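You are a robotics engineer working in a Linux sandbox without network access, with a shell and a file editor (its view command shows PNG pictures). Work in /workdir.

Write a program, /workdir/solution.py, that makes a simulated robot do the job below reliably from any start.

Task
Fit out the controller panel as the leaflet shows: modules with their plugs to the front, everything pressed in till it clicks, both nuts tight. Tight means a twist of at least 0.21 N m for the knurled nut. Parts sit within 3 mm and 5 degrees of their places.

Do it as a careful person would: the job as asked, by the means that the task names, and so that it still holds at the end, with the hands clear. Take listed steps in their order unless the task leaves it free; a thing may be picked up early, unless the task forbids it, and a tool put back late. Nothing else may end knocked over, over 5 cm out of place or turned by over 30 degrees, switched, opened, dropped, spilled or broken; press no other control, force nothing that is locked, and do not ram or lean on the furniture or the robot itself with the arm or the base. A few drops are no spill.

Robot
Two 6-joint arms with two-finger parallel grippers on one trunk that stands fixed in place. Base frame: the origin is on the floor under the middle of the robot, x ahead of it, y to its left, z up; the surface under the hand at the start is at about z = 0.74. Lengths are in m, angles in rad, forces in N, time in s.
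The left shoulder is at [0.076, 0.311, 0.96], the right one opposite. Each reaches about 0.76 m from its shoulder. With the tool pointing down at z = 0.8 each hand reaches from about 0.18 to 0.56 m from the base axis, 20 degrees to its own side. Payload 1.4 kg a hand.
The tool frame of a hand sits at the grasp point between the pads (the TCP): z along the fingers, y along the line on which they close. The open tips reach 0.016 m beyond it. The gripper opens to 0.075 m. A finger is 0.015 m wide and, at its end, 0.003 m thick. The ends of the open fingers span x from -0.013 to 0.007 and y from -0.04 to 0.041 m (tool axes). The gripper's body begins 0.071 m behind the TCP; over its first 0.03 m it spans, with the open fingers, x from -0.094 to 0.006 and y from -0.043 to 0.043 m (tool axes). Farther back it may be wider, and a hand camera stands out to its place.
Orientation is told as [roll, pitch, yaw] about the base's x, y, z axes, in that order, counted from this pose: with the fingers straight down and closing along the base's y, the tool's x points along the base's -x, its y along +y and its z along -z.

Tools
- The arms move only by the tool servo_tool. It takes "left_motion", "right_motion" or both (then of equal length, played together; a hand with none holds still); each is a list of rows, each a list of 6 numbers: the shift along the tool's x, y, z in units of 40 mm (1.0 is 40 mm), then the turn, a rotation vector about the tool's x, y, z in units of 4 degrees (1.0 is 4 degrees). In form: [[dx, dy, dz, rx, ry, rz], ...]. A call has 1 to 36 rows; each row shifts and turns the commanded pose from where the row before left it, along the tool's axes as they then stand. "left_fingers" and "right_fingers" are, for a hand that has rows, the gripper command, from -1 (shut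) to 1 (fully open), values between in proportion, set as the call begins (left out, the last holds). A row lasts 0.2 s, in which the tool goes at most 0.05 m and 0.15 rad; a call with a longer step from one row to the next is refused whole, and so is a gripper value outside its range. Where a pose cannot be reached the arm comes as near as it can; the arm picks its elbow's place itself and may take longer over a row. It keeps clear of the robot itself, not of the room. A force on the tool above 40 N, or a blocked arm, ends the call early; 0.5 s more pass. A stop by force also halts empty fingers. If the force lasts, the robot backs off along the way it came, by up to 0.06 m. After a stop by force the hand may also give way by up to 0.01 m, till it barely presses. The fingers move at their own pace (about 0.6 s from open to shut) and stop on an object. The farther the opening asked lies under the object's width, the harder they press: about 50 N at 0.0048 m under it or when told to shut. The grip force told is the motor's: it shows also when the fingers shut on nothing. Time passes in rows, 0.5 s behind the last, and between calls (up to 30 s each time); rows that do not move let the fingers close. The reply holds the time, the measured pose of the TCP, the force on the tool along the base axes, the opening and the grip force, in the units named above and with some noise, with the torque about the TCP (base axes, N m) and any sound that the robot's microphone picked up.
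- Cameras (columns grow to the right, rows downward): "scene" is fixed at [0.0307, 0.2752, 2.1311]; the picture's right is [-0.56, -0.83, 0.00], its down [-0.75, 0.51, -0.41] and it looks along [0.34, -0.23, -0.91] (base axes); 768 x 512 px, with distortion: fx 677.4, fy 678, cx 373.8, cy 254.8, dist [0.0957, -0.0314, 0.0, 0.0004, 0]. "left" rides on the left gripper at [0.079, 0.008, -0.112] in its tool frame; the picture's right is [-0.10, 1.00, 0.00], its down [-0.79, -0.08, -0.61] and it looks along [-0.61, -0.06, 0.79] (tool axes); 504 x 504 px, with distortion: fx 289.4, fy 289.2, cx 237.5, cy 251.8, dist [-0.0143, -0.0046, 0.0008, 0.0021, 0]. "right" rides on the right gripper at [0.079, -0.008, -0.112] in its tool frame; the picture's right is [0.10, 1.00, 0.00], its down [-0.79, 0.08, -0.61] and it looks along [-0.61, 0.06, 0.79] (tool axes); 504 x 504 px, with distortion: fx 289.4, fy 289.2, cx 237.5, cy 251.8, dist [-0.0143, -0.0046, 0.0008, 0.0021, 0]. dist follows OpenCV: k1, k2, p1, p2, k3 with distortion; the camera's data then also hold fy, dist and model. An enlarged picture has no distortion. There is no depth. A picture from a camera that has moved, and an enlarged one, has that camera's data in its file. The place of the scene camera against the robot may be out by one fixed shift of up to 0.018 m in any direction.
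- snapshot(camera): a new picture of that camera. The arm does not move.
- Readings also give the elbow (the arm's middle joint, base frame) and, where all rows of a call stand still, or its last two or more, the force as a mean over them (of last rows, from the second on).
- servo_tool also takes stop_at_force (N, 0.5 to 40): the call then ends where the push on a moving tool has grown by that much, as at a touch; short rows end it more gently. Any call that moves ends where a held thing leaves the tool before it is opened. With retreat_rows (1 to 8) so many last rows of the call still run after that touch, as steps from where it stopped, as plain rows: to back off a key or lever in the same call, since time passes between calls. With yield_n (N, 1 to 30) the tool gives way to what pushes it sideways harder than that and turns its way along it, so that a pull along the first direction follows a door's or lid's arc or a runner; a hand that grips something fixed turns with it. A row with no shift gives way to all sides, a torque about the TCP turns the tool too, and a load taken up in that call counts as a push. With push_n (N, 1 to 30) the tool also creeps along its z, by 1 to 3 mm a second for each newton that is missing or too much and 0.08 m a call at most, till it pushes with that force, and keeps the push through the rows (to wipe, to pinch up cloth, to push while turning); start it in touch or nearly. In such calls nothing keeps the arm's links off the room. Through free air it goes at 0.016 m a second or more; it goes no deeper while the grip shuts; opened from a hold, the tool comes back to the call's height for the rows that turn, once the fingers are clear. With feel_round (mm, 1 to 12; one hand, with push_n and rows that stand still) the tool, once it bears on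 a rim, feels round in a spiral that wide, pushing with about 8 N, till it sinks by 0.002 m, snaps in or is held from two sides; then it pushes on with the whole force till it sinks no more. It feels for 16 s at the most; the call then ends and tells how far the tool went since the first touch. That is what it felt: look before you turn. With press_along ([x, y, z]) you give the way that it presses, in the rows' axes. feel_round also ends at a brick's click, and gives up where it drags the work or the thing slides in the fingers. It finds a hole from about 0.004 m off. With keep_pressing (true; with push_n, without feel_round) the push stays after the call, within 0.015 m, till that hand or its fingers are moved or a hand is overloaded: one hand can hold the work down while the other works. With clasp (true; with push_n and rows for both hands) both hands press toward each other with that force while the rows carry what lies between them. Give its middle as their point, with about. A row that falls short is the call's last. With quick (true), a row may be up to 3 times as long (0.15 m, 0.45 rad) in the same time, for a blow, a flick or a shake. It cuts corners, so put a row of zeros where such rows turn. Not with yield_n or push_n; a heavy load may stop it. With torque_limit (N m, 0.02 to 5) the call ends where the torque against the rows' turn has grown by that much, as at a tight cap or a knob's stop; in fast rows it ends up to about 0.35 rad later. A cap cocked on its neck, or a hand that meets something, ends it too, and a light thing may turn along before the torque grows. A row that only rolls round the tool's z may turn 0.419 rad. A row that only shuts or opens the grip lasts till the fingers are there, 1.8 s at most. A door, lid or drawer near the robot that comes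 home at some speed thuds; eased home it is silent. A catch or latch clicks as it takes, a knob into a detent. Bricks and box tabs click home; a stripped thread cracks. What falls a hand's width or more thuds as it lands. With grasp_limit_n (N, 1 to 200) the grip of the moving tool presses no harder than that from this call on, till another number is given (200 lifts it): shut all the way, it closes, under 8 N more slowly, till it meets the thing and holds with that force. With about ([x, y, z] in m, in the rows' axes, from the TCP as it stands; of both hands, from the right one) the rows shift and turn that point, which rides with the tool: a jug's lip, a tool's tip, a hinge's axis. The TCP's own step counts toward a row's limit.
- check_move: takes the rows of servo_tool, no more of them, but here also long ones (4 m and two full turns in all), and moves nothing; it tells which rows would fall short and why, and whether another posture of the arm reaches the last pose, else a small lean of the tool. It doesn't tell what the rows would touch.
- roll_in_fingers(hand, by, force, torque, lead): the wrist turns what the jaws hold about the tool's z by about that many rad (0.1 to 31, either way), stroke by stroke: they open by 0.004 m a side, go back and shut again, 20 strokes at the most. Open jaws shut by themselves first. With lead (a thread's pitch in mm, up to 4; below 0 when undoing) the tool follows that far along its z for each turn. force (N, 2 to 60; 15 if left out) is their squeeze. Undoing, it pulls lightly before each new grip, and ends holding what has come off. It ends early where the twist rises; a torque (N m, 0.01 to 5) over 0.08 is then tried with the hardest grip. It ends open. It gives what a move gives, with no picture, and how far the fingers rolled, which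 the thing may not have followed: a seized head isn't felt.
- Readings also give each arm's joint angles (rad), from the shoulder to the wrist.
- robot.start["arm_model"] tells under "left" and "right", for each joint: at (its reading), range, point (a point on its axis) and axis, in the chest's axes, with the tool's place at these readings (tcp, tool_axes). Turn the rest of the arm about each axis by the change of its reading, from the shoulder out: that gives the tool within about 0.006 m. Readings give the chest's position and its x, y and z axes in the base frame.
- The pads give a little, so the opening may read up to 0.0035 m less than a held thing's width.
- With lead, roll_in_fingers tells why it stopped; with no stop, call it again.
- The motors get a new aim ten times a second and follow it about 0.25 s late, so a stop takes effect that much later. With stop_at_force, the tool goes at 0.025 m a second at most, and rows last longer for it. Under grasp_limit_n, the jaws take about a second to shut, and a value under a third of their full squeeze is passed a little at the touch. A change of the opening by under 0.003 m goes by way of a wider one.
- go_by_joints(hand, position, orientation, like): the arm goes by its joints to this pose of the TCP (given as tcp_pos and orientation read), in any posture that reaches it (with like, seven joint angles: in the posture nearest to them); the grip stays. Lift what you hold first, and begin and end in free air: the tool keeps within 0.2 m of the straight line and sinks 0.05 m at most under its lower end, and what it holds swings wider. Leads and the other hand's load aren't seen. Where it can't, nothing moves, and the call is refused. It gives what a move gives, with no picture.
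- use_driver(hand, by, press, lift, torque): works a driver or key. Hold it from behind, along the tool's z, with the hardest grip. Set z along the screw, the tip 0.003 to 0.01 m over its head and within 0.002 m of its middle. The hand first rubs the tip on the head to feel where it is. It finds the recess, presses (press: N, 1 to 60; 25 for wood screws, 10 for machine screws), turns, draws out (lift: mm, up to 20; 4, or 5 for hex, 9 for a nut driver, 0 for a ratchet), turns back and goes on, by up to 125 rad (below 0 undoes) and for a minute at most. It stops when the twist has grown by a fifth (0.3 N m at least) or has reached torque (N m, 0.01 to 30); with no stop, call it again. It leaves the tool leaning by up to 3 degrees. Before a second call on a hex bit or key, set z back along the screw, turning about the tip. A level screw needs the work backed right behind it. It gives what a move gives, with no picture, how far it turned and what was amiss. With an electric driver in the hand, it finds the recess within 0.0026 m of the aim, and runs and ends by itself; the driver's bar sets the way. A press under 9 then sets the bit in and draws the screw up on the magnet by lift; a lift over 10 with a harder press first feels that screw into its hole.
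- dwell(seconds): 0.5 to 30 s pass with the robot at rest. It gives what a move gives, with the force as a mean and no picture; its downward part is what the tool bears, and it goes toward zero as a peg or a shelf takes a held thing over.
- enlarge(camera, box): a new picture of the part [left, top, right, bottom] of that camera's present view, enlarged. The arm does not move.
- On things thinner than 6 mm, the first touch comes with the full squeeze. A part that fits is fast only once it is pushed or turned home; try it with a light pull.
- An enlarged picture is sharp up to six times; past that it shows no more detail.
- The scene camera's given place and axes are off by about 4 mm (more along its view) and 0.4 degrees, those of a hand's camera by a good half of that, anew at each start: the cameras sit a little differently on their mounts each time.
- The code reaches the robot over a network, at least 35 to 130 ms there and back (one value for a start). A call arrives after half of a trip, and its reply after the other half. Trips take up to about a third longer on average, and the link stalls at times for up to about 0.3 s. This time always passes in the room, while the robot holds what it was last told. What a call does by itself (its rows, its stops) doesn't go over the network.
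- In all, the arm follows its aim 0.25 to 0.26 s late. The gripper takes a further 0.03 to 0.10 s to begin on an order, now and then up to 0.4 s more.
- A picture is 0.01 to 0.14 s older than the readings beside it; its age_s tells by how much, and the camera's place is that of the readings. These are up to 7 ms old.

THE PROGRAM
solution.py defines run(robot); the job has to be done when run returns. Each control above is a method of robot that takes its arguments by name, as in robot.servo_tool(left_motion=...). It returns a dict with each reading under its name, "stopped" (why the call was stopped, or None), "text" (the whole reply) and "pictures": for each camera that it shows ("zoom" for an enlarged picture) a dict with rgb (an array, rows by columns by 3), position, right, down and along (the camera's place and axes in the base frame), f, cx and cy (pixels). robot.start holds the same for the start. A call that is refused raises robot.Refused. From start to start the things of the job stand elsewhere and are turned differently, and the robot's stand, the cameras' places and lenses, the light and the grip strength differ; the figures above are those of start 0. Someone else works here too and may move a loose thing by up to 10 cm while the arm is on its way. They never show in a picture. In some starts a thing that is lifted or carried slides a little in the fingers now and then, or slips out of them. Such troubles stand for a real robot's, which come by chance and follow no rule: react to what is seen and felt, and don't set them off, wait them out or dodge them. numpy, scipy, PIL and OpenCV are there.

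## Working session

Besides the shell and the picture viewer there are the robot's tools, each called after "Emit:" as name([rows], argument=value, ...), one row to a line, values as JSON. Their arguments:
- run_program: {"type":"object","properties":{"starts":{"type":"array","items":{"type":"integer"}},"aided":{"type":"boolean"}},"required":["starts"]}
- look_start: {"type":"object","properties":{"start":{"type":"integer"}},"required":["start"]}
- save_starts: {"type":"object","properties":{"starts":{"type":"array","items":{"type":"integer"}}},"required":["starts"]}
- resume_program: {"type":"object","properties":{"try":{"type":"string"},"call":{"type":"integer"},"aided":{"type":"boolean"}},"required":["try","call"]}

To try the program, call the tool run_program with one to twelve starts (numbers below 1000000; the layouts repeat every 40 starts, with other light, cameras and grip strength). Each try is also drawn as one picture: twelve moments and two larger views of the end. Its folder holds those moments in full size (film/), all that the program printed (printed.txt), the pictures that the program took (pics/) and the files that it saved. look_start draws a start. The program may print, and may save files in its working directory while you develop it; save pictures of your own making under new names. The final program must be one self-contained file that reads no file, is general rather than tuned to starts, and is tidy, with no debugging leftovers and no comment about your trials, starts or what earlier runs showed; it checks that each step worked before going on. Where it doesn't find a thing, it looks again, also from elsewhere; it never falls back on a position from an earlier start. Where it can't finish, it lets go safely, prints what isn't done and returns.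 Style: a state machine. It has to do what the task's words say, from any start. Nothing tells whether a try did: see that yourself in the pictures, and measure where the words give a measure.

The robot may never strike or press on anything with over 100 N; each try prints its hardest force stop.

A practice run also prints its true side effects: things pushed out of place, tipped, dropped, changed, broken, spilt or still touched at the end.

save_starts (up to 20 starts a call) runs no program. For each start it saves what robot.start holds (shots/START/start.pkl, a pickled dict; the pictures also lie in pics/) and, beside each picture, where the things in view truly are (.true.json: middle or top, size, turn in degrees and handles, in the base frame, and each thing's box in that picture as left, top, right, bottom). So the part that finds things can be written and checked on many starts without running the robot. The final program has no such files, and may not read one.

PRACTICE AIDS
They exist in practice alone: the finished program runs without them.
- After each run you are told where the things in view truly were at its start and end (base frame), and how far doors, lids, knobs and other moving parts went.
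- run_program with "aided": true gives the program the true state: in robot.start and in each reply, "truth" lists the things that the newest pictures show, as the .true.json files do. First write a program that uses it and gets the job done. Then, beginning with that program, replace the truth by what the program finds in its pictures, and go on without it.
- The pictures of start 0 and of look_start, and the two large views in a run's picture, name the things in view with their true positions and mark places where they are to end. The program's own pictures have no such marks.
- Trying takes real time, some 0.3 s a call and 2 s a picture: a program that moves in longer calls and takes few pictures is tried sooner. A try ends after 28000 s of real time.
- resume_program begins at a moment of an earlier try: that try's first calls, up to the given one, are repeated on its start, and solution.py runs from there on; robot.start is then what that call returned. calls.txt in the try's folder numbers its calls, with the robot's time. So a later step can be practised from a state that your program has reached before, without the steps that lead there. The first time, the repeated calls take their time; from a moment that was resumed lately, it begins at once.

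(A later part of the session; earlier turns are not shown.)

```bash
cd /workdir; cat src/c_parts.py src/d_arm.py
```

```text
# ---------------------------------------------------------------- the things of the job (mm)

PAINT = {
    "grey": (115, 122, 128), "white": (215, 218, 218), "yellow": (200, 175, 40), "blue": (45, 90, 185),
    "red": (175, 50, 48), "orange": (220, 125, 45), "teal": (40, 150, 158), "green": (60, 155, 72),
    "black": (46, 47, 50), "socket": (75, 72, 72), "plate": (185, 180, 165), "steel": (155, 158, 155),
    "brass": (182, 143, 47), "mirror": (0, 0, 0),
}

# The panel's frame lies in the middle of its plate, on the table, with x pointing away from the robot.
BAYS = [(43.5, 62.0 - 31.0 * i, 16.0) for i in range(5)]
RELAY_SOCKETS = [(-46.6, 96.0 - 30.0 * i, 19.4) for i in range(4)]
FUSE_HOLDERS = [(-46.6, -72.0 - 26.0 * i, 21.4) for i in range(3)]
STUDS = [(-46.6, 128.0), (-46.6, -26.0)]
STUD_SHOULDER = 54.1
STUD_TOP = 78.0
BAR_HOLE = 77.0
MODULE_SOCKET = -12.6


def panel_shape():
    shape = Shape().box((7.4, 79.2), around(0, 83.8), (3, BAYS[0][2]), PAINT["black"])
    shape.box(around(1, 84), around(0, 154), (0, 3), PAINT["plate"], creases=False)
    for x, y, z in BAYS:
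        shape.opening(rectangle(around(x, 23.1), around(y, 11.25)), z, PAINT["black"])
    for x, y, z in RELAY_SOCKETS:
        shape.box(around(x, 22.9), around(y, 12.9), (3, z), PAINT["socket"])
        for side in (-1, 1):
            shape.opening(rectangle(around(x, 9.05), around(y + side * 6.5, 1.12)), z, PAINT["socket"])
    for x, y, z in FUSE_HOLDERS:
        shape.box(around(x, 19.8), around(y, 7.9), (3, z), PAINT["black"])
        for side in (-1, 1):
            shape.opening(rectangle(around(x + side * 7.95, 4.2), around(y, 0.92)), z, PAINT["black"])
    for side in (-1, 1):
        shape.box((21.1, 65.1), sorted((side * 101.0, side * 125.4)), (3, 29.5), PAINT["steel"])
        shape.box((21.1, 65.1), sorted((side * 125.4, side * 137.6)), (3, 29.5), PAINT["blue"])
    for x, y in STUDS:
        shape.prism(polygon(x, y, 7, 6), 3, STUD_SHOULDER, PAINT["steel"])
        shape.prism(polygon(x, y, 4, 16), STUD_SHOULDER, STUD_TOP, PAINT["steel"], smooth=True, creases=False)
    return shape


def module_shape(paint):
    shape = Shape().box(around(0, 28), around(0, 14), (10, 64), paint, radius=1.0)
    shape.box(around(0, 22), around(0, 11), (0, 10), PAINT["black"])
    return shape.opening(rectangle(around(MODULE_SOCKET, 9.6), around(0, 6.25)), 64, paint)


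def plug_shape(paint):
    shape = Shape().box(around(0, 12), around(0, 9), (6, 21.8), paint, radius=1.0)
    return shape.box(around(0, 8), around(0, 6), (0, 6), PAINT["black"])


def relay_shape(paint):
    shape = Shape().box(around(0, 14), around(0, 11), (8.6, 40), paint, radius=1.3)
    shape.box(around(0, 14), around(0, 11), (6, 8.6), PAINT["black"])
    for side in (-1, 1):
        shape.box(around(0, 8), around(side * 6.5, 0.8), (0, 6), None)
    return shape


def fuse_shape(paint):
    shape = Shape().box(around(0, 14.5), around(0, 4.5), (11, 32), paint, radius=1.1)
    for side in (-1, 1):
        shape.box(around(side * 7.9, 3.9), around(0, 0.8), (0, 11), None)
    return shape


def bar_shape(paint):
    shape = Shape().box(around(0, 91), around(0, 11), (0, 8), paint, radius=0.5)
    for side in (-1, 1):
        shape.opening(polygon(side * BAR_HOLE, 0, 4.6, 12), 8, paint)
    return shape


def nut_shape(paint):
    shape = Shape().prism(polygon(0, 0, 12.85, 24), 7, 15.1, paint, smooth=True)
    shape.prism(polygon(0, 0, 13.85, 24), 5.05, 14.2, paint, smooth=True, creases=False, flanks=PAINT["mirror"])
    shape.prism(polygon(0, 0, 8, 12), 0, 7, paint, smooth=True, creases=False)
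    return shape.opening(polygon(0, 0, 4.4, 12), 15.1, paint)


def rack_shape(length, height):
    shape = Shape().box(around(0, 20), around(0, length / 2), (0, height), PAINT["black"])
    for side in (-1, 1):
        shape.box(around(0, 7), sorted((side * length / 2, side * (length / 2 + 11))), (0, 3), PAINT["black"])
    return shape


def rest_shape():
    shape = Shape().box(around(0, 6), around(0, 41), (0, 3), PAINT["black"])
    for side in (-1, 1):
        shape.box(around(0, 20), around(side * 45, 4), (0, 10), PAINT["black"])
    return shape


@dataclasses.dataclass(frozen=True)
class Kind:
    """A sort of part. Its frame lies under its middle."""

    name: str
    make: object
    height: float
    foot: float  # how far it reaches into its socket
    touch: float  # how far above its seat it first meets the panel
    catch: float  # how far above its seat it stays till it is pressed or screwed home
    period: float  # the turn after which it looks the same
    depths: tuple  # how far under its top the fingertips may go
    skews: tuple = (0,)  # by how many degrees the fingers may come down askew and turn it as they shut


MODULE = Kind("module", module_shape, 64, 10, 10, 4, 2 * np.pi, (20, 17, 14), (0, -20, 20))
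PLUG = Kind("plug", plug_shape, 22, 6, 6, 4, np.pi, (13.5, 11))
RELAY = Kind("relay", relay_shape, 40, 5.6, 6, 4, np.pi, (20, 17, 14, 11))
FUSE = Kind("fuse", fuse_shape, 32, 11, 11, 4, np.pi, (17, 14, 7.5))
BAR = Kind("bar", bar_shape, 8, 0, STUD_TOP - STUD_SHOULDER, 0, np.pi, (13, 10, 6.5), (0, -15, 15, -30, 30, -45, 45))
NUT = Kind("nut", nut_shape, 15.1, 0, STUD_TOP - STUD_SHOULDER - BAR.height, 7, 0, (13, 8))


@functools.lru_cache(maxsize=None)
def lookalikes(kind):
    """The quarter and half turns of a part after which its body looks much the same; the first is none at all."""
    body = kind.make(PAINT["grey"]).solids[0][2]
    size, flips = np.ptp(body, axis=0), [np.eye(3)]
    for R in Rotation.create_group("O").as_matrix().round() if kind.foot else ():
        known = any(np.allclose(R @ turn(UP * yaw), flip, atol=0.01) for flip in flips for yaw in (0, kind.period))
        if not known and np.abs(np.log(np.abs(R) @ size / size)).max() < 0.43:
            flips.append(R)
    return [frame(body.mean(0) - R @ body.mean(0), R) for R in flips]


class Thing:
    """Something on the table, with its pose and the doubt about that pose as far as they are known."""

    def __init__(self, name, shape, loose=False):
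        self.name, self.shape, self.loose = name, shape, loose
        self.pose = self.doubt = None

    def lies(self, pose, doubt=None):
        self.pose, self.doubt = pose, doubt
        return self


class Part(Thing):
    """A part to be fitted, with its seat in the panel's frame."""

    def __init__(self, kind, colour, panel, x, y, rim, yaw=0.0):
        super().__init__(f"{colour} {kind.name}", kind.make(PAINT[colour]), True)
        self.kind, self.colour, self.panel = kind, colour, panel
        self.seat = shift(x, y, rim - kind.foot) @ yawed(yaw)

    @property
    def goal(self):
        return self.panel.pose @ self.seat

    @property
    def footing(self):
        """Its pose as it would be if it lay level."""
        up = self.pose[:3, :3] @ upward_axis(self.pose)
        middle = apply(self.pose, self.shape.solids[0][2].mean(0))
        level = nudged(self.pose, np.r_[0, 0, 0, turn_between(up, UP)], middle)
        low = [apply(pose, self.shape.corners)[:, 2].min() for pose in (self.pose, level)]
        return raised(level, max(low[0], TABLE_Z) - low[1])

    @property
    def started(self):
        """Whether it stands in its socket or on its stud, be it home or not."""
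        off = self.off_seat(self.pose)
        return (np.abs(off[:2]).max() < 4 * MM and off[2] < 0.93 * self.kind.touch * MM
                and np.linalg.norm(off[3:]) < 12 * DEG)

    def nearest_seat(self, pose):
        """The seat, turned as near to a pose as the part's symmetry lets it be."""
        yaw = yaw_of(inv(self.goal) @ pose)
        return self.goal @ yawed(yaw - (wrapped(yaw, self.kind.period) if self.kind.period else 0))

    def off_seat(self, pose):
        return gap(self.nearest_seat(pose), pose)


def parts_list(panel):
    """The parts in the leaflet's order."""
    colours = ("grey", "white", "yellow", "blue", "red")
    modules = [Part(MODULE, colour, panel, *bay) for colour, bay in zip(colours, BAYS)]
    plugs = [Part(PLUG, colour, panel, x + MODULE_SOCKET, y, z - MODULE.foot + MODULE.height)
             for colour, (x, y, z) in zip(colours, BAYS)]
    relays = [Part(RELAY, colour, panel, *socket)
              for colour, socket in zip(("orange", "teal", "teal", "orange"), RELAY_SOCKETS)]
    fuses = [Part(FUSE, colour, panel, *holder) for colour, holder in zip(("yellow", "green", "red"), FUSE_HOLDERS)]
    bar = Part(BAR, "steel", panel, *np.mean(STUDS, 0), STUD_SHOULDER, np.pi / 2)
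    nuts = [Part(NUT, "brass", panel, *stud, STUD_SHOULDER + BAR.height) for stud in STUDS]
    return modules + plugs + relays + fuses + [bar] + nuts


# ---------------------------------------------------------------- the gripper (mm, in the tool's frame)

FINGER_TIP = np.array([7.0, 0.0, 16.0])
PAD = np.array([(x, 0, z) for x in np.arange(-23, 7.1, 1.5) for z in np.arange(-14, 16.1, 1.5)
                if x > max(-15 + 0.91 * (z - 3.7), -15 + 0.6 * (z - 3.7))])


@functools.lru_cache(maxsize=None)
def gripper_shape(opening, camera=True, berth=0):
    """The gripper at an opening in whole millimetres, with or without its camera, which may be given a berth."""
    shape = Shape()
    knee = [(7.2, 0, -11.3), (7.2, 7.5, -11.3), (-24, 0, -11.3), (-24, 7.5, -11.3)]
    tip = [(7, 0, 16), (7, 2.9, 16), (-3.8, 0, 16), (-3.8, 2.9, 16), (-15, 0, 3.7), (-15, 5, 3.7)]
    root = [(7.2, 0, -66), (7.2, 26, -66), (7.2, 26, -55), (-42, 0, -40), (-75, 0, -66), (-75, 26, -66)]
    for side, piece in itertools.product((-1, 1), (tip + knee, knee + root)):
        shape.hull([(x, side * (y + opening / 2), z) for x, y, z in piece])
    shape.box((-94, 8), around(0, 45), (-101, -64), None)
    shape.box((-80, -8), around(0, 36), (-190, -101), None)
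    if not camera:
        return shape
    shape.box((-8, 70), around(0, 12), (-135, -105), None)
    cube = np.array(list(itertools.product(around(0, 14 + berth), around(0, 22 + berth), around(-12, 14 + berth))))
    return shape.hull(cube @ turn([0, -37.6 * DEG, 0]).T + (79, 0, -112))


def finger_edges(opening):
    """Those edges of the two fingers that the hand's camera sees."""
    shape = Shape()
    outline = np.array([(-41.6, 0, -40), (-14.9, 0, 3.7), (-3.75, 0, 15.8), (7, 0, 16), (7, 2.84, 16),
                        (7.2, 7.5, -11.3), (7.2, 25.7, -55)]) * MM
    for side in (-1, 1):
        line = (outline + (0, opening / 2, 0)) * (1, side, 1)
        for i, ends in enumerate(zip(line, line[1:])):
            face = (0, -side, 0) if i < 3 else (1, 0, 0)
            shape.edge(*ends[::-side], face, face, PAINT["black"], 0, True)
    return shape


# ---------------------------------------------------------------- the arms

JOINTS = [0, 1, 3, 4, 5, 6]
STIFFNESS = np.array([80.0, 80.0, 80.0, 10.0, 10.0, 10.0])
FULL_OPENING = 75.0


class Trouble(Exception):
    """A move was cut short, or the load was lost."""


class Blocked(Trouble):
    """The tool fell too far behind its aim."""


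class Chain:
    """The kinematics of one arm, for one posture or for many at a time."""

    def __init__(self, model, chest):
        self.zero = np.array(model["at"])[JOINTS]
        self.low, self.high = np.array(model["range"])[JOINTS].T
        self.points = apply(chest, np.array(model["point"])[JOINTS])
        self.axes = unit(np.array(model["axis"])[JOINTS] @ chest[:3, :3].T)
        self.tool = chest @ frame(model["tcp"], Rotation.from_matrix(np.transpose(model["tool_axes"])).as_matrix())
        self.centre = self.points[5] + self.axes[5] * ((self.points[4] - self.points[5]) @ self.axes[5])
        self.straight = self.zero[2] - angle_about(self.axes[1], *np.diff(self.points[1:4], axis=0))
        self.twists = np.zeros((6, 4, 4))
        self.twists[:, :3, :3] = np.cross(np.eye(3), self.axes[:, None, :])
        self.twists[:, :3, 3] = np.cross(self.points, self.axes)

    def forward(self, q):
        """The tool's pose, a point on each joint's axis, and these axes."""
        angles = (q - self.zero)[..., None, None]
        steps = np.eye(4) + np.sin(angles) * self.twists + (1 - np.cos(angles)) * (self.twists @ self.twists)
        T = np.broadcast_to(np.eye(4), steps.shape[:-3] + (4, 4))
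        points, axes = [], []
        for i in range(6):
            points.append(T[..., :3, :3] @ self.points[i] + T[..., :3, 3])
            axes.append(T[..., :3, :3] @ self.axes[i])
            T = T @ steps[..., i, :, :]
        return T @ self.tool, np.stack(points, -2), np.stack(axes, -2)

    def pose(self, q):
        return self.forward(q)[0]

    def jacobian(self, q, point):
        _, points, axes = self.forward(q)
        return np.c_[np.cross(axes, point - points), axes].T

    def inverse(self, goals):
        """The postures with the elbow up that reach the goals, or that stretch toward them."""
        base, shoulder, elbow, wrist = self.points[:4]
        upright, across, _, _, hinge, spindle = self.axes
        moved = goals @ inv(self.tool)
        R = moved[..., :3, :3]
        centre = R @ self.centre + moved[..., :3, 3] - base
        swing = angle_about(upright, self.centre - base, centre)
        pointing = turned_about(upright, -swing, R @ spindle)
        side = np.sign(np.cross(hinge, spindle) @ across)
        nod = side * (np.arcsin(np.clip(pointing @ across, -1, 1)) - np.arcsin(spindle @ across))
        pitch = angle_about(across, turned_about(hinge, nod, spindle), pointing)
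        level = (turned_about(upright, swing, across)[..., None, :] @ R)[..., 0, :]
        roll = angle_about(spindle, level, turned_about(hinge, -nod, across))
        reach = (turned_about(upright, -swing, centre) + base - shoulder
                 - turned_about(across, pitch, self.centre - wrist))
        upper, lower = elbow - shoulder, wrist - elbow
        cosine = (((reach * reach).sum(-1) - upper @ upper - lower @ lower)
                  / (2 * np.linalg.norm(upper) * np.linalg.norm(lower)))
        fold = np.arccos(np.clip(cosine, -1, 1)) - angle_about(across, upper, lower)
        lift = angle_about(across, upper + turned_about(across, fold, lower), reach)
        middle = (self.low + self.high) / 2
        return middle + wrapped(self.zero + np.stack([swing, lift, fold, pitch - lift - fold, nod, roll], -1) - middle)

    def slack(self, q):
        """How far (rad) a posture is from the joints' ends and from a straight elbow."""
        return np.minimum(np.minimum(q - self.low, self.high - q).min(-1), (q[..., 2] - self.straight - 0.2) / 2)

    def levers(self, q):
        """How hard the arm's weight bears on each joint, in rough measure."""
        _, points, axes = self.forward(q)
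        masses = np.stack([points[..., 2, :], points[..., 3, :], self.pose(q)[..., :3, 3]], -2)
        weights = np.array([[0, 0, 0], [1, 1.6, 0.5], [0, 1.6, 0.5], [0, 0, 2], [0, 0, 2], [0, 0, 2]])
        arms = masses[..., None, :, :] - points[..., :, None, :]
        return (np.cross(axes[..., :, None, :], arms)[..., 2] * weights).sum(-1)


class Arm:
    """Drives one arm through its soft, sticky joints and tracks how far it truly lies from its readings."""

    def __init__(self, robot, side):
        self.robot, self.side = robot, side
        start = robot.start
        self.chain = Chain(start["arm_model"][side], frame(start["chest position"]))
        self.q = self.chain.zero
        self.sense = np.zeros(6)
        self.sounds = []
        self.popped = False
        self.take(start)
        self.aim = self.q.copy()
        self.adrift = False
        # For each joint: how far it rests from its aim, and how far it trails that aim when it moves.
        self.lag = np.c_[np.zeros(6), [5, 14, 10, 9, 7, 6]] * 1e-3
        self.lag_doubt = np.array([np.diag([8e-3, 0.4 * width]) ** 2 for width in self.lag[:, 1]])
        # The errors of the readings: each joint's offset, play and sag, then a shift of the whole arm.
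        self.errors = np.zeros(21)
        self.doubt = np.diag(np.r_[[20, 25, 25, 50, 50, 50], [4, 1.5, 1.5, 2, 3, 3], [0, 15, 15, 30, 20, 0],
                                   [12, 12, 4]] * 1e-3) ** 2

    def take(self, reply):
        """Notes the readings of a reply."""
        self.reply = reply
        self.stop = reply.get("stopped") or ("out of reach" if "out of reach" in reply.get("text", "") else "")
        self.stop = self.stop or ("the elbow has snapped through" if self.overstretched else "")
        self.sounds.append(str(reply.get("heard")))
        self.popped |= "pop" in self.sounds[-1]
        turned = Rotation.from_euler("xyz", self.reading("orientation")).as_matrix()
        q = self.chain.inverse(frame(self.reading("tcp_pos"), turned @ TOOL_DOWN))
        self.sense = np.clip(self.sense + (q - self.q) / 2.5e-3, -1, 1)
        self.q = q

    def reading(self, name):
        return np.array(self.reply[f"{self.side}_{name}"], float)

    def heard(self, sound):
        return any(sound in sounds for sounds in self.sounds)

    @property
    def opening(self):
        return float(self.reading("opening")) / MM

    @property
    def overstretched(self):
        return self.reading("joint angles")[JOINTS[2]] < self.chain.straight

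    def offsets(self, q, sense):
        offset, play, sag = self.errors[:18].reshape(3, 6)
        return offset + play * sense + sag * self.chain.levers(q)

    def pose_at(self, q, sense):
        return frame(self.errors[18:]) @ self.chain.pose(q + self.offsets(q, sense))

    @property
    def pose(self):
        """Where the tool truly is."""
        return self.pose_at(self.q, self.sense)

    def postures(self, goals):
        """The joints' true angles with the tool at the goals."""
        return self.chain.inverse(frame(-self.errors[18:]) @ goals)

    def solve(self, goals, sense=0.0):
        """The readings at which the tool would truly be at the goals, or as near as the joints allow."""
        true = self.postures(goals)
        true[..., 2] = np.maximum(true[..., 2], self.chain.straight + 0.22)
        q = true - self.offsets(true - self.offsets(true, sense), sense)
        return np.clip(q, self.chain.low + 0.02, self.chain.high - 0.02)

    def slack(self, goals):
        """How easily the tool gets to the goals; below 0 where it doesn't."""
        return self.chain.slack(self.postures(goals))

    def sensitivity(self, point):
        """How the errors move what the hand carries at this point."""
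        jacobian = self.chain.jacobian(self.q + self.offsets(self.q, self.sense), point - self.errors[18:])
        return np.hstack([jacobian, jacobian * self.sense, jacobian * self.chain.levers(self.q), np.eye(6, 3)])

    def doubt_at(self, point):
        slopes = self.sensitivity(point)
        return slopes @ self.doubt @ slopes.T

    def correct(self, thing, fit, point):
        """Shares the gap between where a thing was expected and where it was seen between arm and thing."""
        seen = inv(self.pose) @ fit.pose
        own = apply(inv(thing.pose), point)
        slopes = self.sensitivity(point)
        before = slopes @ self.doubt @ slopes.T + thing.doubt
        gain = self.doubt @ slopes.T @ np.linalg.inv(before)
        left = thing.doubt @ np.linalg.inv(before)
        miss = gap_at(thing.pose, fit.pose, point)
        thing.pose = nudged(thing.pose, left @ miss, point) if thing.loose else thing.pose
        for _ in range(3):
            now = self.pose @ seen
            self.errors -= gain @ np.r_[apply(now, own) - apply(thing.pose, own), gap(thing.pose, now)[3:]]
        self.doubt = self.doubt - gain @ (before - fit.doubt) @ gain.T
        if thing.loose:
            thing.pose = self.pose @ seen
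            thing.doubt = thing.doubt - left @ (before - fit.doubt) @ left.T

    def bend(self, q, force, point, torque=(0, 0, 0)):
        """How far the aim must lie beyond a posture for the tool to push with this force at a point."""
        return self.chain.jacobian(q, point).T @ np.r_[force, torque] / STIFFNESS

    def aims_for(self, postures):
        """Aims that lead the joints through the postures, each ahead by its joint's friction."""
        rest, width = self.lag.T
        lead = np.clip((self.aim - self.q - rest) / width, -1, 1)
        aims, last = [], self.q
        for q in postures:
            lead = np.clip(lead + (q - last) / 3e-3, -1, 1)
            aims.append(q + rest + width * lead)
            last = q
        return np.array(aims)

    def send(self, aims, opening=None, still=0, **options):
        """Plays the aims, one a row, in as few calls as may be."""
        aims = np.array(aims).reshape(-1, 6)
        aims[:, 2] = np.maximum(aims[:, 2], self.chain.straight + 0.14)
        rows, at = [], self.chain.pose(self.aim)
        for goal in self.chain.pose(aims):
            step = gap(at, goal)
            pieces = 1 + int(max(np.linalg.norm(step[:3]) / 0.048, np.linalg.norm(step[3:]) / 0.145))
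            for piece in [between(at, goal, (i + 1) / pieces) for i in range(pieces)]:
                local = inv(at) @ piece
                rows.append(np.r_[local[:3, 3] / 0.04, turn_of(local[:3, :3]) / (4 * DEG)].tolist())
                at = piece
        rows += [[0.0] * 6] * still
        if opening is not None:
            options[f"{self.side}_fingers"] = float(np.clip(2 * opening / FULL_OPENING - 1, -1, 1))
        before = self.q
        for first in range(0, len(rows), 36):
            self.take(self.robot.servo_tool(**{f"{self.side}_motion": rows[first:first + 36]}, **options))
            if self.stop:
                break
        self.aim = self.q.copy() if self.stop else aims[-1]
        self.adrift |= bool(self.stop)
        travel = np.abs(self.q - before).sum()
        self.doubt[:6, :6] += np.diag([1, 1, 1, 2, 2, 2]) ** 2 * (0.6e-3 ** 2 + 2e-3 ** 2 * travel)
        self.doubt[18:, 18:] += np.eye(3) * (0.1e-3 ** 2 + 0.6e-3 ** 2 * travel)
        self.lag_doubt[:, 0, 0] += 0.5e-3 ** 2 + 4e-3 ** 2 * travel

    def glide(self, poses, speed=1.0, opening=None, still=0):
        """Moves through free air along the poses, easing in and out, and learns how the joints trail."""
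        poses = [self.pose] + list(poses)
        fine = [self.pose]
        for a, b in zip(poses, poses[1:]):
            step = gap(a, b)
            pieces = 1 + int(max(np.linalg.norm(step[:3]) / 0.02, np.linalg.norm(step[3:]) / 0.1))
            fine += [between(a, b, (i + 1) / pieces) for i in range(pieces)]
        path = self.solve(np.array(fine), self.sense)
        heading = np.clip(self.sense + (path[-1] - path[max(-3, -len(path))]) / 2.5e-3, -1, 1)
        path += np.linspace(0, self.offsets(self.q, self.sense) - self.offsets(self.q, heading), len(path))
        steps = np.array([gap(a, b) for a, b in zip(fine, fine[1:])])
        effort = np.max([np.linalg.norm(steps[:, :3], axis=1) / 0.04, np.linalg.norm(steps[:, 3:], axis=1) / 0.12,
                         np.abs(np.diff(path, axis=0)).max(1) / 0.13], axis=0)
        marks = np.r_[0, np.cumsum(effort + 1e-9)]
        count = int(np.ceil(marks[-1] / speed + 2 * min(1.0, 4 * marks[-1]) + 0.5))
        pace = np.minimum(np.minimum(np.arange(count) + 0.7, count - 0.6 - np.arange(count)), 2.0)
        at = np.cumsum(pace) / pace.sum() * marks[-1]
        postures = np.transpose([np.interp(at, marks, joint) for joint in path.T])
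        tail = postures[-1] - np.vstack([self.q, postures])[max(-4, -count - 1)]
        self.send(self.aims_for(postures), opening, still)
        if self.adrift:
            self.anchor()
        elif np.abs(self.aim - self.q - self.lag[:, 0]).max() > 0.07:
            self.adrift = True
            raise Blocked("the arm was held up")
        else:
            self.learn_lag(tail)

    def anchor(self):
        """A stop leaves the robot's aim a little off the readings: sets it to a known one again."""
        pose = self.chain.pose(self.aim)
        orientation = Rotation.from_matrix(pose[:3, :3] @ TOOL_DOWN).as_euler("xyz")
        with contextlib.suppress(self.robot.Refused):
            self.take(self.robot.go_by_joints(hand=self.side, position=pose[:3, 3].tolist(),
                                              orientation=orientation.tolist(),
                                              like=np.insert(self.aim, 2, 0).tolist()))
            self.adrift = bool(self.stop)

    def fold_back(self):
        """Bends an overstretched elbow the right way again."""
        self.aim = self.q + (0, -0.45, 0.6, -0.15, 0, 0)
        self.anchor()

    def learn_lag(self, tail):
        for joint in np.flatnonzero(np.abs(tail) > 6e-3):
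            row = np.array([1.0, np.sign(tail[joint])])
            doubt = self.lag_doubt[joint]
            gain = doubt @ row / (row @ doubt @ row + 2.5e-3 ** 2)
            self.lag[joint] += gain * np.clip(self.aim[joint] - self.q[joint] - row @ self.lag[joint], -0.02, 0.02)
            self.lag[joint, 1] = max(self.lag[joint, 1], 2e-3)
            self.lag_doubt[joint] = doubt - np.outer(gain, row @ doubt)
```

```bash
cd /workdir; cat src/e_hand.py src/f_find.py
```

```text
# ---------------------------------------------------------------- the hands

CLEAR_Z = TABLE_Z + 0.125
SEEN = 0.55


class Hand(Arm):
    """An arm with its gripper and its camera, among the things on the table."""

    def __init__(self, robot, side, things):
        super().__init__(robot, side)
        self.things = things
        self.way = 1 if side == "left" else -1
        self.lens = Picture(robot.start["pictures"][side])
        self.mount = inv(self.chain.pose(self.q)) @ self.lens.pose
        self.load = self.hold = None
        self.parked = False

    # ------------------------------------------------------------ seeing

    def picture(self, points=None, margin=22):
        """A picture from the hand's camera: the whole view, or enlarged around the points."""
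        if points is None:
            return Picture(self.robot.snapshot(camera=self.side)["pictures"][self.side], self.pose @ self.mount)
        self.lens.pose = self.pose @ self.mount
        pixels = self.lens.project(points)
        low, high = pixels.min(0) - margin, pixels.max(0) + margin
        side = np.clip((high - low).max(), 110, self.lens.size.min())
        corner = np.clip((low + high - side) / 2, 0, self.lens.size - side)
        reply = self.robot.enlarge(camera=self.side, box=[int(v) for v in np.r_[corner, corner + side]])
        return Picture(reply["pictures"]["zoom"], self.pose @ self.mount, np.sqrt(self.lens.size.min() / side))

    def close_up(self, part, *poses):
        return self.picture(np.vstack([apply(pose, part.shape.corners) for pose in poses]), 40)

    def calibrate(self):
        """Finds how the camera truly sits on the hand from its view of the fingers."""
        doubt = doubt_of(2.5, 0.25)
        for opening in (FULL_OPENING, 30):
            self.grip(opening)
            edges = finger_edges(self.opening * MM)
            picture = self.picture(apply(self.pose, edges.table[:, :3]), 10)
            picture.pose = self.mount
            fit = find_pose([picture], edges, np.eye(4), doubt, picture.eye, good=1)
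            if fit.score > SEEN:
                self.mount, doubt = inv(fit.pose) @ self.mount, fit.doubt + doubt_of(0.2, 0.02)

    def in_front(self, thing, error):
        """What may hide a part of the thing from the camera, to which the table seems moved by an error."""
        pose = self.pose
        others = [(gripper_shape(round(self.opening), False), pose, 0.6 * MM)]
        for other in self.things:
            if other is self.load and other is not thing:
                others.append((other.shape, pose @ self.hold, 0.8 * MM))
            elif other is not thing and other.pose is not None:
                others.append((other.shape, error @ other.pose, min(3 * MM, np.sqrt(other.doubt[0, 0])) - 0.2 * MM))
        return others

    def find(self, thing, picture, guess, doubt, point, error=np.eye(4)):
        picture.pose = self.pose @ self.mount
        return find_pose([picture], thing.shape, guess, doubt, point, self.in_front(thing, error))

    def sight(self, thing, picture, point=None):
        """Looks for a thing near its known pose and learns from it where the thing and the hand are."""
        point = thing.pose[:3, 3] if point is None else point
        doubt = self.doubt_at(point) + thing.doubt
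        fit = self.find(thing, picture, thing.pose, doubt, point)
        if fit.score < SEEN and not thing.loose:
            fit = self.find(thing, picture, thing.pose, 6 * doubt, point)
        if fit.score < SEEN:
            return False
        miss = gap_at(thing.pose, fit.pose, point)
        surprise = miss @ np.linalg.solve(doubt + fit.doubt, miss) / 25
        if surprise > 1 and thing.loose:
            thing.doubt = thing.doubt + np.outer(miss, miss)
        elif surprise > 1:
            self.doubt[:6, :6] += np.diag([2e-3, 3e-3, 3e-3, 9e-3, 6e-3, 6e-3]) ** 2 * min(surprise, 6)
        self.correct(thing, fit, point)
        return True

    def sight_closely(self, part):
        """Sights a part in a close picture, and makes sure which way up and which way round it lies."""
        picture = self.close_up(part, part.pose)
        seen = self.sight(part, picture)
        picture.pose = self.pose @ self.mount
        middle = apply(part.pose, part.shape.solids[0][2].mean(0))
        fits = [fit_pose([picture], part.shape, part.pose @ flip, doubt_of(6, 3), self.in_front(part, np.eye(4)),
                         (14, 8, 4, 3), pivot=middle) for flip in lookalikes(part.kind)]
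        merits = [fit.count * (fit.score - SEEN) for fit in fits]
        best = fits[np.argmax(merits)]
        if max(merits) > merits[0] + 12 and best.score > 0.75:
            part.lies(best.pose, doubt_of(2, 2))
            return True
        return seen

    def sight_load(self, picture, slide, twist, error=np.eye(4), least=SEEN):
        """Finds how the load lies in the fingers, where it may have slid by so many mm and degrees.
        Where the opening is no wider than the load, its sides lie flat on the pads."""
        body = self.load.shape.solids[0][2]
        axis = self.hold[:3, np.abs(self.hold[1, :3]).argmax()]
        flat = nudged(self.hold, np.r_[0, 0, 0, turn_between(axis * np.sign(axis[1]), np.eye(3)[1])], np.zeros(3))
        sides = apply(flat, body)[:, 1]
        pose = self.pose
        if self.opening < np.ptp(sides) / MM + 0.3:
            hold = frame((0, -sides.mean(), 0)) @ flat
            doubt = doubt_of((slide, 0.6, slide), (0.7, twist, 0.7), pose[:3, :3])
        else:
            hold, doubt = self.hold, doubt_of((slide, 1.5, slide), 2 * twist, pose[:3, :3])
        fit = self.find(self.load, picture, pose @ hold, doubt, pose[:3, 3], error)
        if fit.score > least:
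            self.hold = inv(pose) @ fit.pose
        return fit.score > least

    def load_in_place(self):
        """Where the load is against the panel, from one close picture; None if the picture doesn't show it."""
        part, panel = self.load, self.load.panel
        picture = self.close_up(part, self.pose @ self.hold, part.goal)
        fit = self.find(panel, picture, panel.pose, doubt_of(2, 0.6), part.goal[:3, 3])
        if fit.score < 0.75 * SEEN:
            return None
        error = fit.pose @ inv(panel.pose)
        if not self.sight_load(picture, 1, 1, error):
            self.sight_load(picture, 5, 8, error, 0.72)
        return inv(error) @ self.pose @ self.hold

    # ------------------------------------------------------------ moving

    def send(self, aims, opening=None, still=0, **options):
        self.parked = False
        super().send(aims, opening, still, **options)
        if self.load and ("left the tool" in self.stop or self.opening < 4):
            self.load = None
            raise Trouble("the part slipped out of the fingers")
        if self.stop:
            raise (Blocked if "blocked" in self.stop else Trouble)(self.stop)

    def grip(self, opening, **options):
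        self.send(self.aim, opening, still=1, **options)

    def lift(self, height, speed=0.4):
        self.glide([raised(self.pose, height * MM)], speed)

    def aloft(self, pose):
        """The pose, raised as far as needed for the gripper and its load to pass over all parts,
        and leaning farther where the arm would be too stretched up there."""
        points = gripper_shape(round(self.opening)).corners
        if self.load:
            points = np.vstack([points, apply(self.hold, self.load.shape.corners)])
        inward = unit(np.cross(UP, self.chain.points[0] - pose[:3, 3]))
        for lean in range(0, 31, 3):
            high = nudged(pose, np.r_[0, 0, 0, inward * lean * DEG])
            high = raised(high, max(0.0, CLEAR_Z - apply(high, points)[:, 2].min()))
            if self.postures(high)[2] > self.chain.straight + 0.35:
                break
        return high

    def travel(self, goal, opening=None, still=2):
        """Goes up and across, and then more slowly down to the goal."""
        first, last = self.aloft(self.pose), self.aloft(goal)
        ends = self.solve(np.array([first, last]))
        across = [self.aloft(self.pose_at(q, self.sense)) for q in np.linspace(*ends, 7)[1:-1]]
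        if last[2, 3] - goal[2, 3] < 15 * MM:
            self.glide([first] + across + [last, goal], opening=opening, still=still)
        else:
            self.glide([first] + across + [last], opening=opening)
            self.glide([goal], 0.6, still=still)

    def park(self):
        if not self.parked:
            self.travel(frame((0.2, 0.42 * self.way, 0.9)) @ leaning(0.9 * self.way, -10 * DEG), still=0)
            self.parked = True

    def look_at(self, point):
        """Goes to where the camera looks down on a point of the table; gives its picture."""
        outward = point[:2] - self.chain.points[0, :2]
        poses = np.array([frame((*(point[:2] - back * unit(outward)), height))
                          @ leaning(np.arctan2(outward[1], outward[0]), np.arctan2(back + 0.05, 0.33) - 32 * DEG)
                          for back, height in ((0.04, 0.92), (0.12, 0.92), (0.2, 0.91), (0.28, 0.9), (0.36, 0.89))])
        self.travel(poses[np.argmax(np.minimum(self.slack(poses), 0.15))], FULL_OPENING, still=3)
        return self.picture()

    def relax(self):
        """Takes the push off, so that nothing jumps when the fingers open."""
        rest = self.q + self.lag[:, 0]
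        self.send([(self.aim + rest) / 2, rest])

    def release(self, margin, step=(0, 0, 0)):
        """Opens the fingers by so many mm, while the tool gives way by a step."""
        self.load = None
        posture = self.q + np.linalg.solve(self.chain.jacobian(self.q, self.pose[:3, 3]), np.r_[step, 0, 0, 0])
        self.send(self.aims_for([posture]) if np.any(step) else self.aim, self.opening + margin, still=1)


class Descent:
    """A short way straight down onto a pose of the tool. It is run again and again in the same manner,
    so that the joints' friction errs alike each time and the miss that was seen can be taken out."""

    SPOTS = np.mgrid[-16:17, -16:17].transpose(1, 2, 0) * 0.25 * MM

    def __init__(self, hand, goal, point):
        self.hand, self.point = hand, point
        self.path = hand.solve(np.array([raised(goal, height * MM) for height in (14, 10, 6, 2, -2)]))
        self.jacobian = hand.chain.jacobian(self.path[-1], point)
        travel = self.path[-1] - self.path[0]
        leftward = self.jacobian[:2].T @ [np.sin(self.path[-1, 0]), np.cos(self.path[-1, 0])]
        way = np.sign(np.where(np.abs(travel) > 6e-3, travel, leftward + travel))
        rest, width = hand.lag.T
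        self.lead = rest + width * way
        self.swing = way * (2 * width + np.where(np.abs(travel) > 6e-3, 0, 8e-3))
        self.runs = 0
        # For each spot near the goal, the odds that the hole is truly there; and the spot to try next.
        self.odds = np.exp(-(self.SPOTS ** 2 / (1.3 * MM, 0.9 * MM) / (2.6 * MM, 1.8 * MM)).sum(-1))
        self.spot = np.zeros(2)

    def pushing(self, force, torque=(0, 0, 0), step=(0, 0, 0)):
        """The aim at which the tool, moved on by a step, pushes with this force."""
        return (self.path[-1] + self.lead + np.linalg.solve(self.jacobian, np.r_[step, 0, 0, 0])
                + self.hand.bend(self.path[-1], force, self.point, torque))

    def run(self, force=3.0):
        hand, top = self.hand, self.path[0] + self.lead
        rising = [hand.q + hand.lag[:, 0], (hand.q + self.path[0]) / 2 + self.lead - 0.7 * self.swing]
        hand.send(rising[self.runs == 0:] + [top - self.swing, top - self.swing, top - self.swing / 3]
                  + list(self.path + self.lead) + [self.pushing(-share * force * UP) for share in (0.5, 1)])
        self.runs += 1

    def take_out(self, miss):
        """Notes that the part didn't go in at this miss, and aims the next run at the likeliest spot."""
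        self.odds *= 1 - 0.9 * np.exp(-(np.linalg.norm(self.SPOTS - miss[:2], axis=-1) / MM) ** 4)
        self.spot = self.SPOTS.reshape(-1, 2)[ndimage.gaussian_filter(self.odds, 2.5).argmax()]
        error = np.r_[miss[:2] - self.spot, 0, miss[3:]]
        self.lead = self.lead - np.linalg.solve(self.jacobian, error) * (0.9 if self.runs < 2 else 0.7)

    def press(self, force, step, steer=(0, 0), wiggle=0.0, twist=0.0):
        """Pushes down with a force that swells and ebbs again, while the tool moves on by a step.
        It steers and wiggles sideways by so many newtons, and twists to and fro by so many newton metres."""
        swell = np.r_[0, 0.25, 0.5, 0.75, 0.95, [1, 0.92] * (4 if wiggle else 1), 1]
        aims = []
        for i, (grown, share) in enumerate(zip(swell, np.linspace(0, 1, len(swell)))):
            sway = wiggle * (share < 1) * np.array([np.sin(1.25 * i), 0.7 * np.sin(0.75 * i)])
            aims.append(self.pushing((*(np.multiply(steer, 1 - share) + sway), -4 - (force - 4) * grown),
                                     UP * twist * np.sin(0.9 * i) * (share < 1), np.multiply(step, min(1, i / 3))))
        aims += [self.pushing(-ebb * UP, step=step) for ebb in np.linspace(force, 3, 4)[1:]]
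        with contextlib.suppress(Blocked):
            self.hand.send(aims)


class Strokes:
    """Turns a nut by swinging the leaning gripper clockwise about its stud, over the widest free arc."""

    OPENING = 48
    TORQUE = 0.6

    def __init__(self, hands, nut, terrain):
        self.axis = nut.goal[:3, 3]
        arcs = []
        for hand, lean in itertools.product(hands, range(15, 46, 5)):
            tool = leaning(0, lean * DEG)
            x, _, z = apply(tool, PAD).T
            grip = shift(-x[np.abs(z - z.min() - 7) < 5].mean(), 0, 3.5 - z.min()) @ tool
            poses = np.array([nut.goal @ yawed(heading * DEG) @ grip for heading in np.arange(120, -121, -7.5)])
            free = np.isfinite(strain(hand, poses, self.OPENING, terrain)) & (hand.slack(raised(poses, 9 * MM)) > 0.14)
            runs = ndimage.label(free)[0]
            arc = poses[free & (runs == np.bincount(runs[free], minlength=1).argmax())]
            spare = max(0, len(arc) - 21) // 2
            arcs.append((len(arc) - 2 * spare - lean / 4, hand, arc[spare:len(arc) - spare]))
        _, self.hand, self.arc = max(arcs, key=lambda entry: entry[0])
        self.lead = np.zeros(6)

    def start(self, height):
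        return raised(self.arc[0], height * MM)

    def line_up(self, height):
        """Brings the open fingers to the start of the arc, unless they are there."""
        if np.linalg.norm(gap(self.hand.pose, self.start(height))[:3]) > 4.5 * MM:
            self.hand.glide([self.start(height)], 0.2)

    def turn(self, height):
        """One stroke on the nut at so many mm over its seat, with a grip that slips once the nut is down."""
        hand = self.hand
        postures = hand.solve(raised(self.arc[1:], height * MM))
        aims = hand.aims_for(postures) + [hand.bend(q, -1.5 * UP, self.axis) for q in postures]
        hand.send([hand.aim, *aims], 0, grasp_limit_n=12)

    def go_back(self, height):
        """Opens the fingers and swings them back to the start of the arc."""
        hand = self.hand
        done = 1 + int(np.argmin([np.linalg.norm(gap(pose, hand.pose)[3:]) for pose in self.arc]))
        back = [*raised(self.arc[:done][::-1], (height + 3) * MM), self.start(height + 1.5), self.start(height)]
        postures = hand.solve(np.array(back))
        aims = hand.aims_for(postures) + np.linspace(0, 1, len(back))[:, None] * self.lead
        hand.send([hand.aim, *aims], self.OPENING, grasp_limit_n=200)
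        self.lead = np.clip(self.lead + 0.6 * np.clip(postures[-1] - hand.q, -0.01, 0.01), -0.02, 0.02)

    def tighten(self):
        """Twists the nut with a firm grip and a set torque; tells whether it has come to stand against that."""
        hand = self.hand
        hand.send(hand.aim, 0, still=3)
        if hand.opening < 22:
            return False
        first, standing = hand.pose, 0
        while standing < 2 and gap(first, hand.pose)[5] > -45 * DEG:
            rest, width = hand.lag.T
            rates = np.linalg.solve(hand.chain.jacobian(hand.q, self.axis), np.r_[0, 0, 0, -UP])
            twist = hand.bend(hand.q, (0, 0, 0), self.axis, -self.TORQUE * UP)
            before = hand.pose
            hand.send([hand.q + rest + width * np.clip(rates / 0.15, -1, 1) + twist] * 2)
            standing = standing + 1 if gap(before, hand.pose)[5] > -1.0 * DEG else 0
        hand.relax()
        return standing == 2 and hand.opening > 22


# ---------------------------------------------------------------- searching the table

WORK_AREA = np.array([[0.17, -0.62], [0.92, 0.62]])
MAT_HUE = 165.0
HUES = {"red": (1, 15), "orange": (26, 10), "yellow": (49, 14), "green": (128, 20), "teal": (186, 11),
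        "blue": (221, 20), "mat": (MAT_HUE, 12)}
TINTS = ["dark", "pale", *HUES]


def tints(rgb, mat_hue=MAT_HUE, mat_level=110.0):
    """How much each pixel looks like each tint, judged against the mat's hue and brightness."""
    hue, vivid, value = np.moveaxis(cv2.cvtColor(np.asarray(rgb, np.float32), cv2.COLOR_RGB2HSV), -1, 0)
    hue = hue - (mat_hue - MAT_HUE) * ramp(np.abs(hue - mat_hue), 60, 30)
    level = value / mat_level
    vivid = ramp(vivid, 0.3, 0.45) * ramp(level, 0.15, 0.3)
    maps = [(1 - vivid) * ramp(level, 0.95, 0.65), (1 - vivid) * ramp(level, 0.5, 0.75)]
    maps += [vivid / (1 + (wrapped(hue - middle, 360) / width) ** 6) for middle, width in HUES.values()]
    return np.array(maps, np.float32)


@functools.lru_cache(maxsize=None)
def tint_of(colour):
    return int(tints([[colour]]).argmax())


class Overview(Picture):
    """Pictures taken from one spot, redrawn as one view straight down on the work area."""

    def __init__(self, pictures, pixel=0.8 * MM):
        eye = pictures[0].eye
        columns, rows = ((WORK_AREA[1] - WORK_AREA[0]) / pixel).astype(int)[::-1]
        cy, cx = (WORK_AREA[1] - eye[:2]) / pixel
        super().__init__({"rgb": np.zeros((rows, columns, 3)), "position": eye, "right": (0, -1, 0), "down": (-1, 0, 0),
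                          "along": (0, 0, -1), "f": (eye[2] - TABLE_Z) / pixel, "cx": cx, "cy": cy})
        self.cell = 2 * pixel
        grid = np.mgrid[:rows, :columns].transpose(1, 2, 0)
        points = np.dstack([WORK_AREA[1] - grid * pixel, np.full((rows, columns), TABLE_Z)]).astype(np.float32)
        shown = np.zeros((rows, columns), bool)
        for picture in pictures:
            pixels = picture.project(points)
            inside = picture.inside(pixels, 1)
            colours = picture.sample(pixels[inside])
            both = shown[inside]
            self.rgb[inside] = colours * (self.rgb[inside][both].mean() / colours[both].mean() if both.any() else 1)
            shown |= inside
        small = cv2.resize(self.rgb, (columns // 2, rows // 2), interpolation=cv2.INTER_AREA)
        hue, vivid, value = np.moveaxis(cv2.cvtColor(small, cv2.COLOR_RGB2HSV), -1, 0)
        mat = (vivid > 0.4) & (np.abs(hue - MAT_HUE) < 22) & (value > 20)
        if not mat.any():
            mat = value > 0
        near = cv2.GaussianBlur(np.dstack([value * mat, mat]).astype(np.float32), (0, 0), 30)
        level = (near[..., 0] + 0.02 * np.median(value[mat])) / (near[..., 1] + 0.02)
        self.tints = tints(small, np.median(hue[mat]), level) * shown[:rows // 2 * 2:2, :columns // 2 * 2:2]

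    def lightness(self, shape, pose):
        """How bright the top of a shape's first solid is."""
        corners = apply(pose, shape.solids[0][2])
        top = corners[np.argsort(-corners[:, 2])[:4]]
        points = (top.mean(0) + np.linspace(0.3, 0.85, 4)[:, None, None] * (top - top.mean(0))).reshape(-1, 3)
        return np.median(self.sample(self.project(points)).mean(1))

    def cells(self, points):
        """Where the points lie in the maps of the tints."""
        return self.project(points) / 2 - 0.25

    def point_at(self, cell, height):
        ray = self.rays(2 * np.asarray(cell, float) + 0.5)[0]
        return self.eye + ray * (TABLE_Z + height - self.eye[2]) / ray[2]

    def draw(self, bodies, corner=(0, 0), size=None):
        """The tint that the shapes would show in each cell, or -1."""
        drawing = np.full(self.tints.shape[1:] if size is None else size[::-1], -1, np.int8)
        solids = [(apply(pose, solid[2]), paint) for shape, pose in bodies
                  for solid, paint in zip(shape.solids, shape.paints) if paint is not None]
        for points, paint in sorted(solids, key=lambda solid: solid[0][:, 2].max()):
            hull = cv2.convexHull(np.round((self.cells(points).clip(-2000, 2000) - corner) * 8).astype(np.int32))
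            cv2.fillConvexPoly(drawing, hull, tint_of(paint), cv2.LINE_8, 3)
        return drawing


def resting_poses(thing):
    """The ways in which a thing can lie on the table, as poses around the spot under its first solid."""
    attitudes = [((0, 0, 0), thing.kind.period if thing.loose else 2 * np.pi)]
    if thing.loose and thing.kind is BAR:
        attitudes += [((30 * DEG, 0, 0), 2 * np.pi)]
    elif thing.loose and thing.kind.foot:
        attitudes += [((np.pi / 2, 0, 0), 2 * np.pi), ((0, np.pi / 2, 0), 2 * np.pi)]
    step = min(20 * DEG, 14 * MM / np.linalg.norm(thing.shape.corners[:, :2], axis=1).max())
    poses = []
    for rotvec, period in attitudes:
        middle = turn(rotvec) @ thing.shape.solids[0][2].mean(0)
        lying = frame(-np.r_[middle[:2], (thing.shape.corners @ turn(rotvec).T)[:, 2].min()], turn(rotvec))
        poses += [yawed(yaw) @ lying for yaw in np.linspace(0, period, max(1, round(period / step)), endpoint=False)]
    return poses


def likely_poses(view, thing, known):
    """Blob by blob, the poses at which the thing would best explain the colours that no known thing explains."""
    shape = thing.shape
    explained = view.draw([(other.shape, other.pose) for other in known])
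    free = {tint: view.tints[tint] * (1 - cv2.dilate((explained == tint).astype(np.uint8), np.ones((3, 3))))
            for tint in dict.fromkeys(tint_of(paint) for paint in shape.paints if paint is not None)}
    if thing.loose and TINTS.index("pale") in free:
        pale = free[TINTS.index("pale")]
        sheets = cv2.morphologyEx(np.uint8(ndimage.binary_fill_holes(pale > 0.4)), cv2.MORPH_OPEN, np.ones((40, 40)))
        pale *= 1 - cv2.dilate(sheets, np.ones((7, 7)))
    width = np.median(np.ptp(shape.solids[0][2], axis=0)) / view.cell
    main = next(iter(free.values()))
    blobs = cv2.GaussianBlur(main, (0, 0), 0.3 * width) - cv2.GaussianBlur(main, (0, 0), 0.8 * width)
    peaks = np.argwhere((blobs == ndimage.maximum_filter(blobs, int(width))) & (blobs > 0.06))
    border = int(4 * np.ptp(shape.corners, axis=0).max() / view.cell) + 20
    free = {tint: np.pad(values, border) for tint, values in free.items()}
    for peak in sorted(peaks, key=lambda peak: -blobs[tuple(peak)])[:16]:
        found = []
        for resting in resting_poses(thing):
            height = apply(resting, shape.solids[0][2])[:, 2].mean()
            spot = view.point_at(peak[::-1], height)
            pose = frame((*spot[:2], TABLE_Z)) @ resting
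            cells = view.cells(apply(pose, shape.corners))
            corner, size = cells.min(0).astype(int) - 4, np.ptp(cells, axis=0).astype(int) + 10
            leeway = size.max() // 2 - 4
            if size.max() + leeway > border:
                continue
            (left, top), (right, bottom) = corner - leeway + border, corner + size + leeway + border
            stamp = view.draw([(shape, pose)], corner, size)
            ring = cv2.dilate((stamp >= 0).astype(np.uint8), np.ones((7, 7))) > (stamp >= 0)
            score = sum(cv2.matchTemplate(values[top:bottom, left:right],
                                          np.float32((stamp == tint) / (stamp >= 0).sum() - 0.8 * ring / ring.sum()),
                                          cv2.TM_CCORR) for tint, values in free.items())
            _, fill, _, slide = cv2.minMaxLoc(score)
            found.append((fill, frame(view.point_at(peak[::-1] + slide - leeway, height) - spot) @ pose))
        yield [entry for entry in sorted(found, key=lambda entry: -entry[0])[:4] if entry[0] > 0.25]


def bar_support(pose, rests):
    """The bar lies level on both blocks of its rest or on the table; else it may lean any way."""
    level = tilt_of(pose) < 0.1
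    line = apply(pose, np.outer(np.linspace(-88, 88, 60), (MM, 0, 0)))
    for rest in rests if level else ():
        line = apply(inv(rest.pose), line)
        borne = np.array([rest.shape.top_under(point) > 5 * MM for point in line])
        if borne[:28].any() and borne[32:].any():
            return 10 * MM, doubt_of((10, 8, 1), (6, 1, 6), pose[:3, :3]), 1.0
        if (np.abs(line[:, :2]) > (35 * MM, 60 * MM)).any(1).all():
            return 0.0, doubt_of((10, 8, 0.5), (1, 0.5, 6), pose[:3, :3]), 1.0
    return 5 * MM * level, doubt_of((10, 8, 5), (10, 3, 6), pose[:3, :3]), 1.0


def support(thing, pose, known):
    """How far a resting pose has to be lifted onto what lies under it, the doubt about it then, and its odds."""
    if not thing.loose:
        return 0.0, doubt_of((8, 8, 0.3), (0.2, 0.2, 6)), 1.0
    if thing.kind is BAR:
        return bar_support(pose, [other for other in known if other.name == "rest"])
    middle = apply(pose, thing.shape.corners.mean(0))
    for other in known:
        top = other.shape.top_under(apply(inv(other.pose), middle))
        if not other.loose and top > 0:
            own_rack = other.name == f"{thing.kind.name} rack"
            if own_rack and tilt_of(pose) < 0.1:
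                return top - thing.kind.foot * MM, doubt_of((8, 8, 0.5), (0.7, 0.7, 8)), 1.0
            return top, doubt_of((8, 8, 5), (12, 12, 12)), 0.7 if own_rack else 0.87
    return 0.0, doubt_of((8, 8, 0.5), (0.7, 0.7, 12)), 1.0


def search(view, thing, known):
    """Looks for a thing all over a view; gives the best fit, with its score lowered where colours don't fit."""
    others = [(other.shape, other.pose, -0.5 * MM) for other in known]
    best = Fit(None)
    for poses in likely_poses(view, thing, known):
        for fill, pose in poses:
            height, doubt, odds = support(thing, pose, known)
            ray = view.eye - pose[:3, 3]
            pose = frame(ray * height / ray[2]) @ pose
            fit = fit_pose([view], thing.shape, pose, doubt, others, (7, 4, 3))
            fit.score *= odds * min(1.0, 0.4 + fill) * (0.8 + 0.2 * fill)
            best = fit if fit.score > best.score else best
        if best.score > 0.85:
            break
    return best
```

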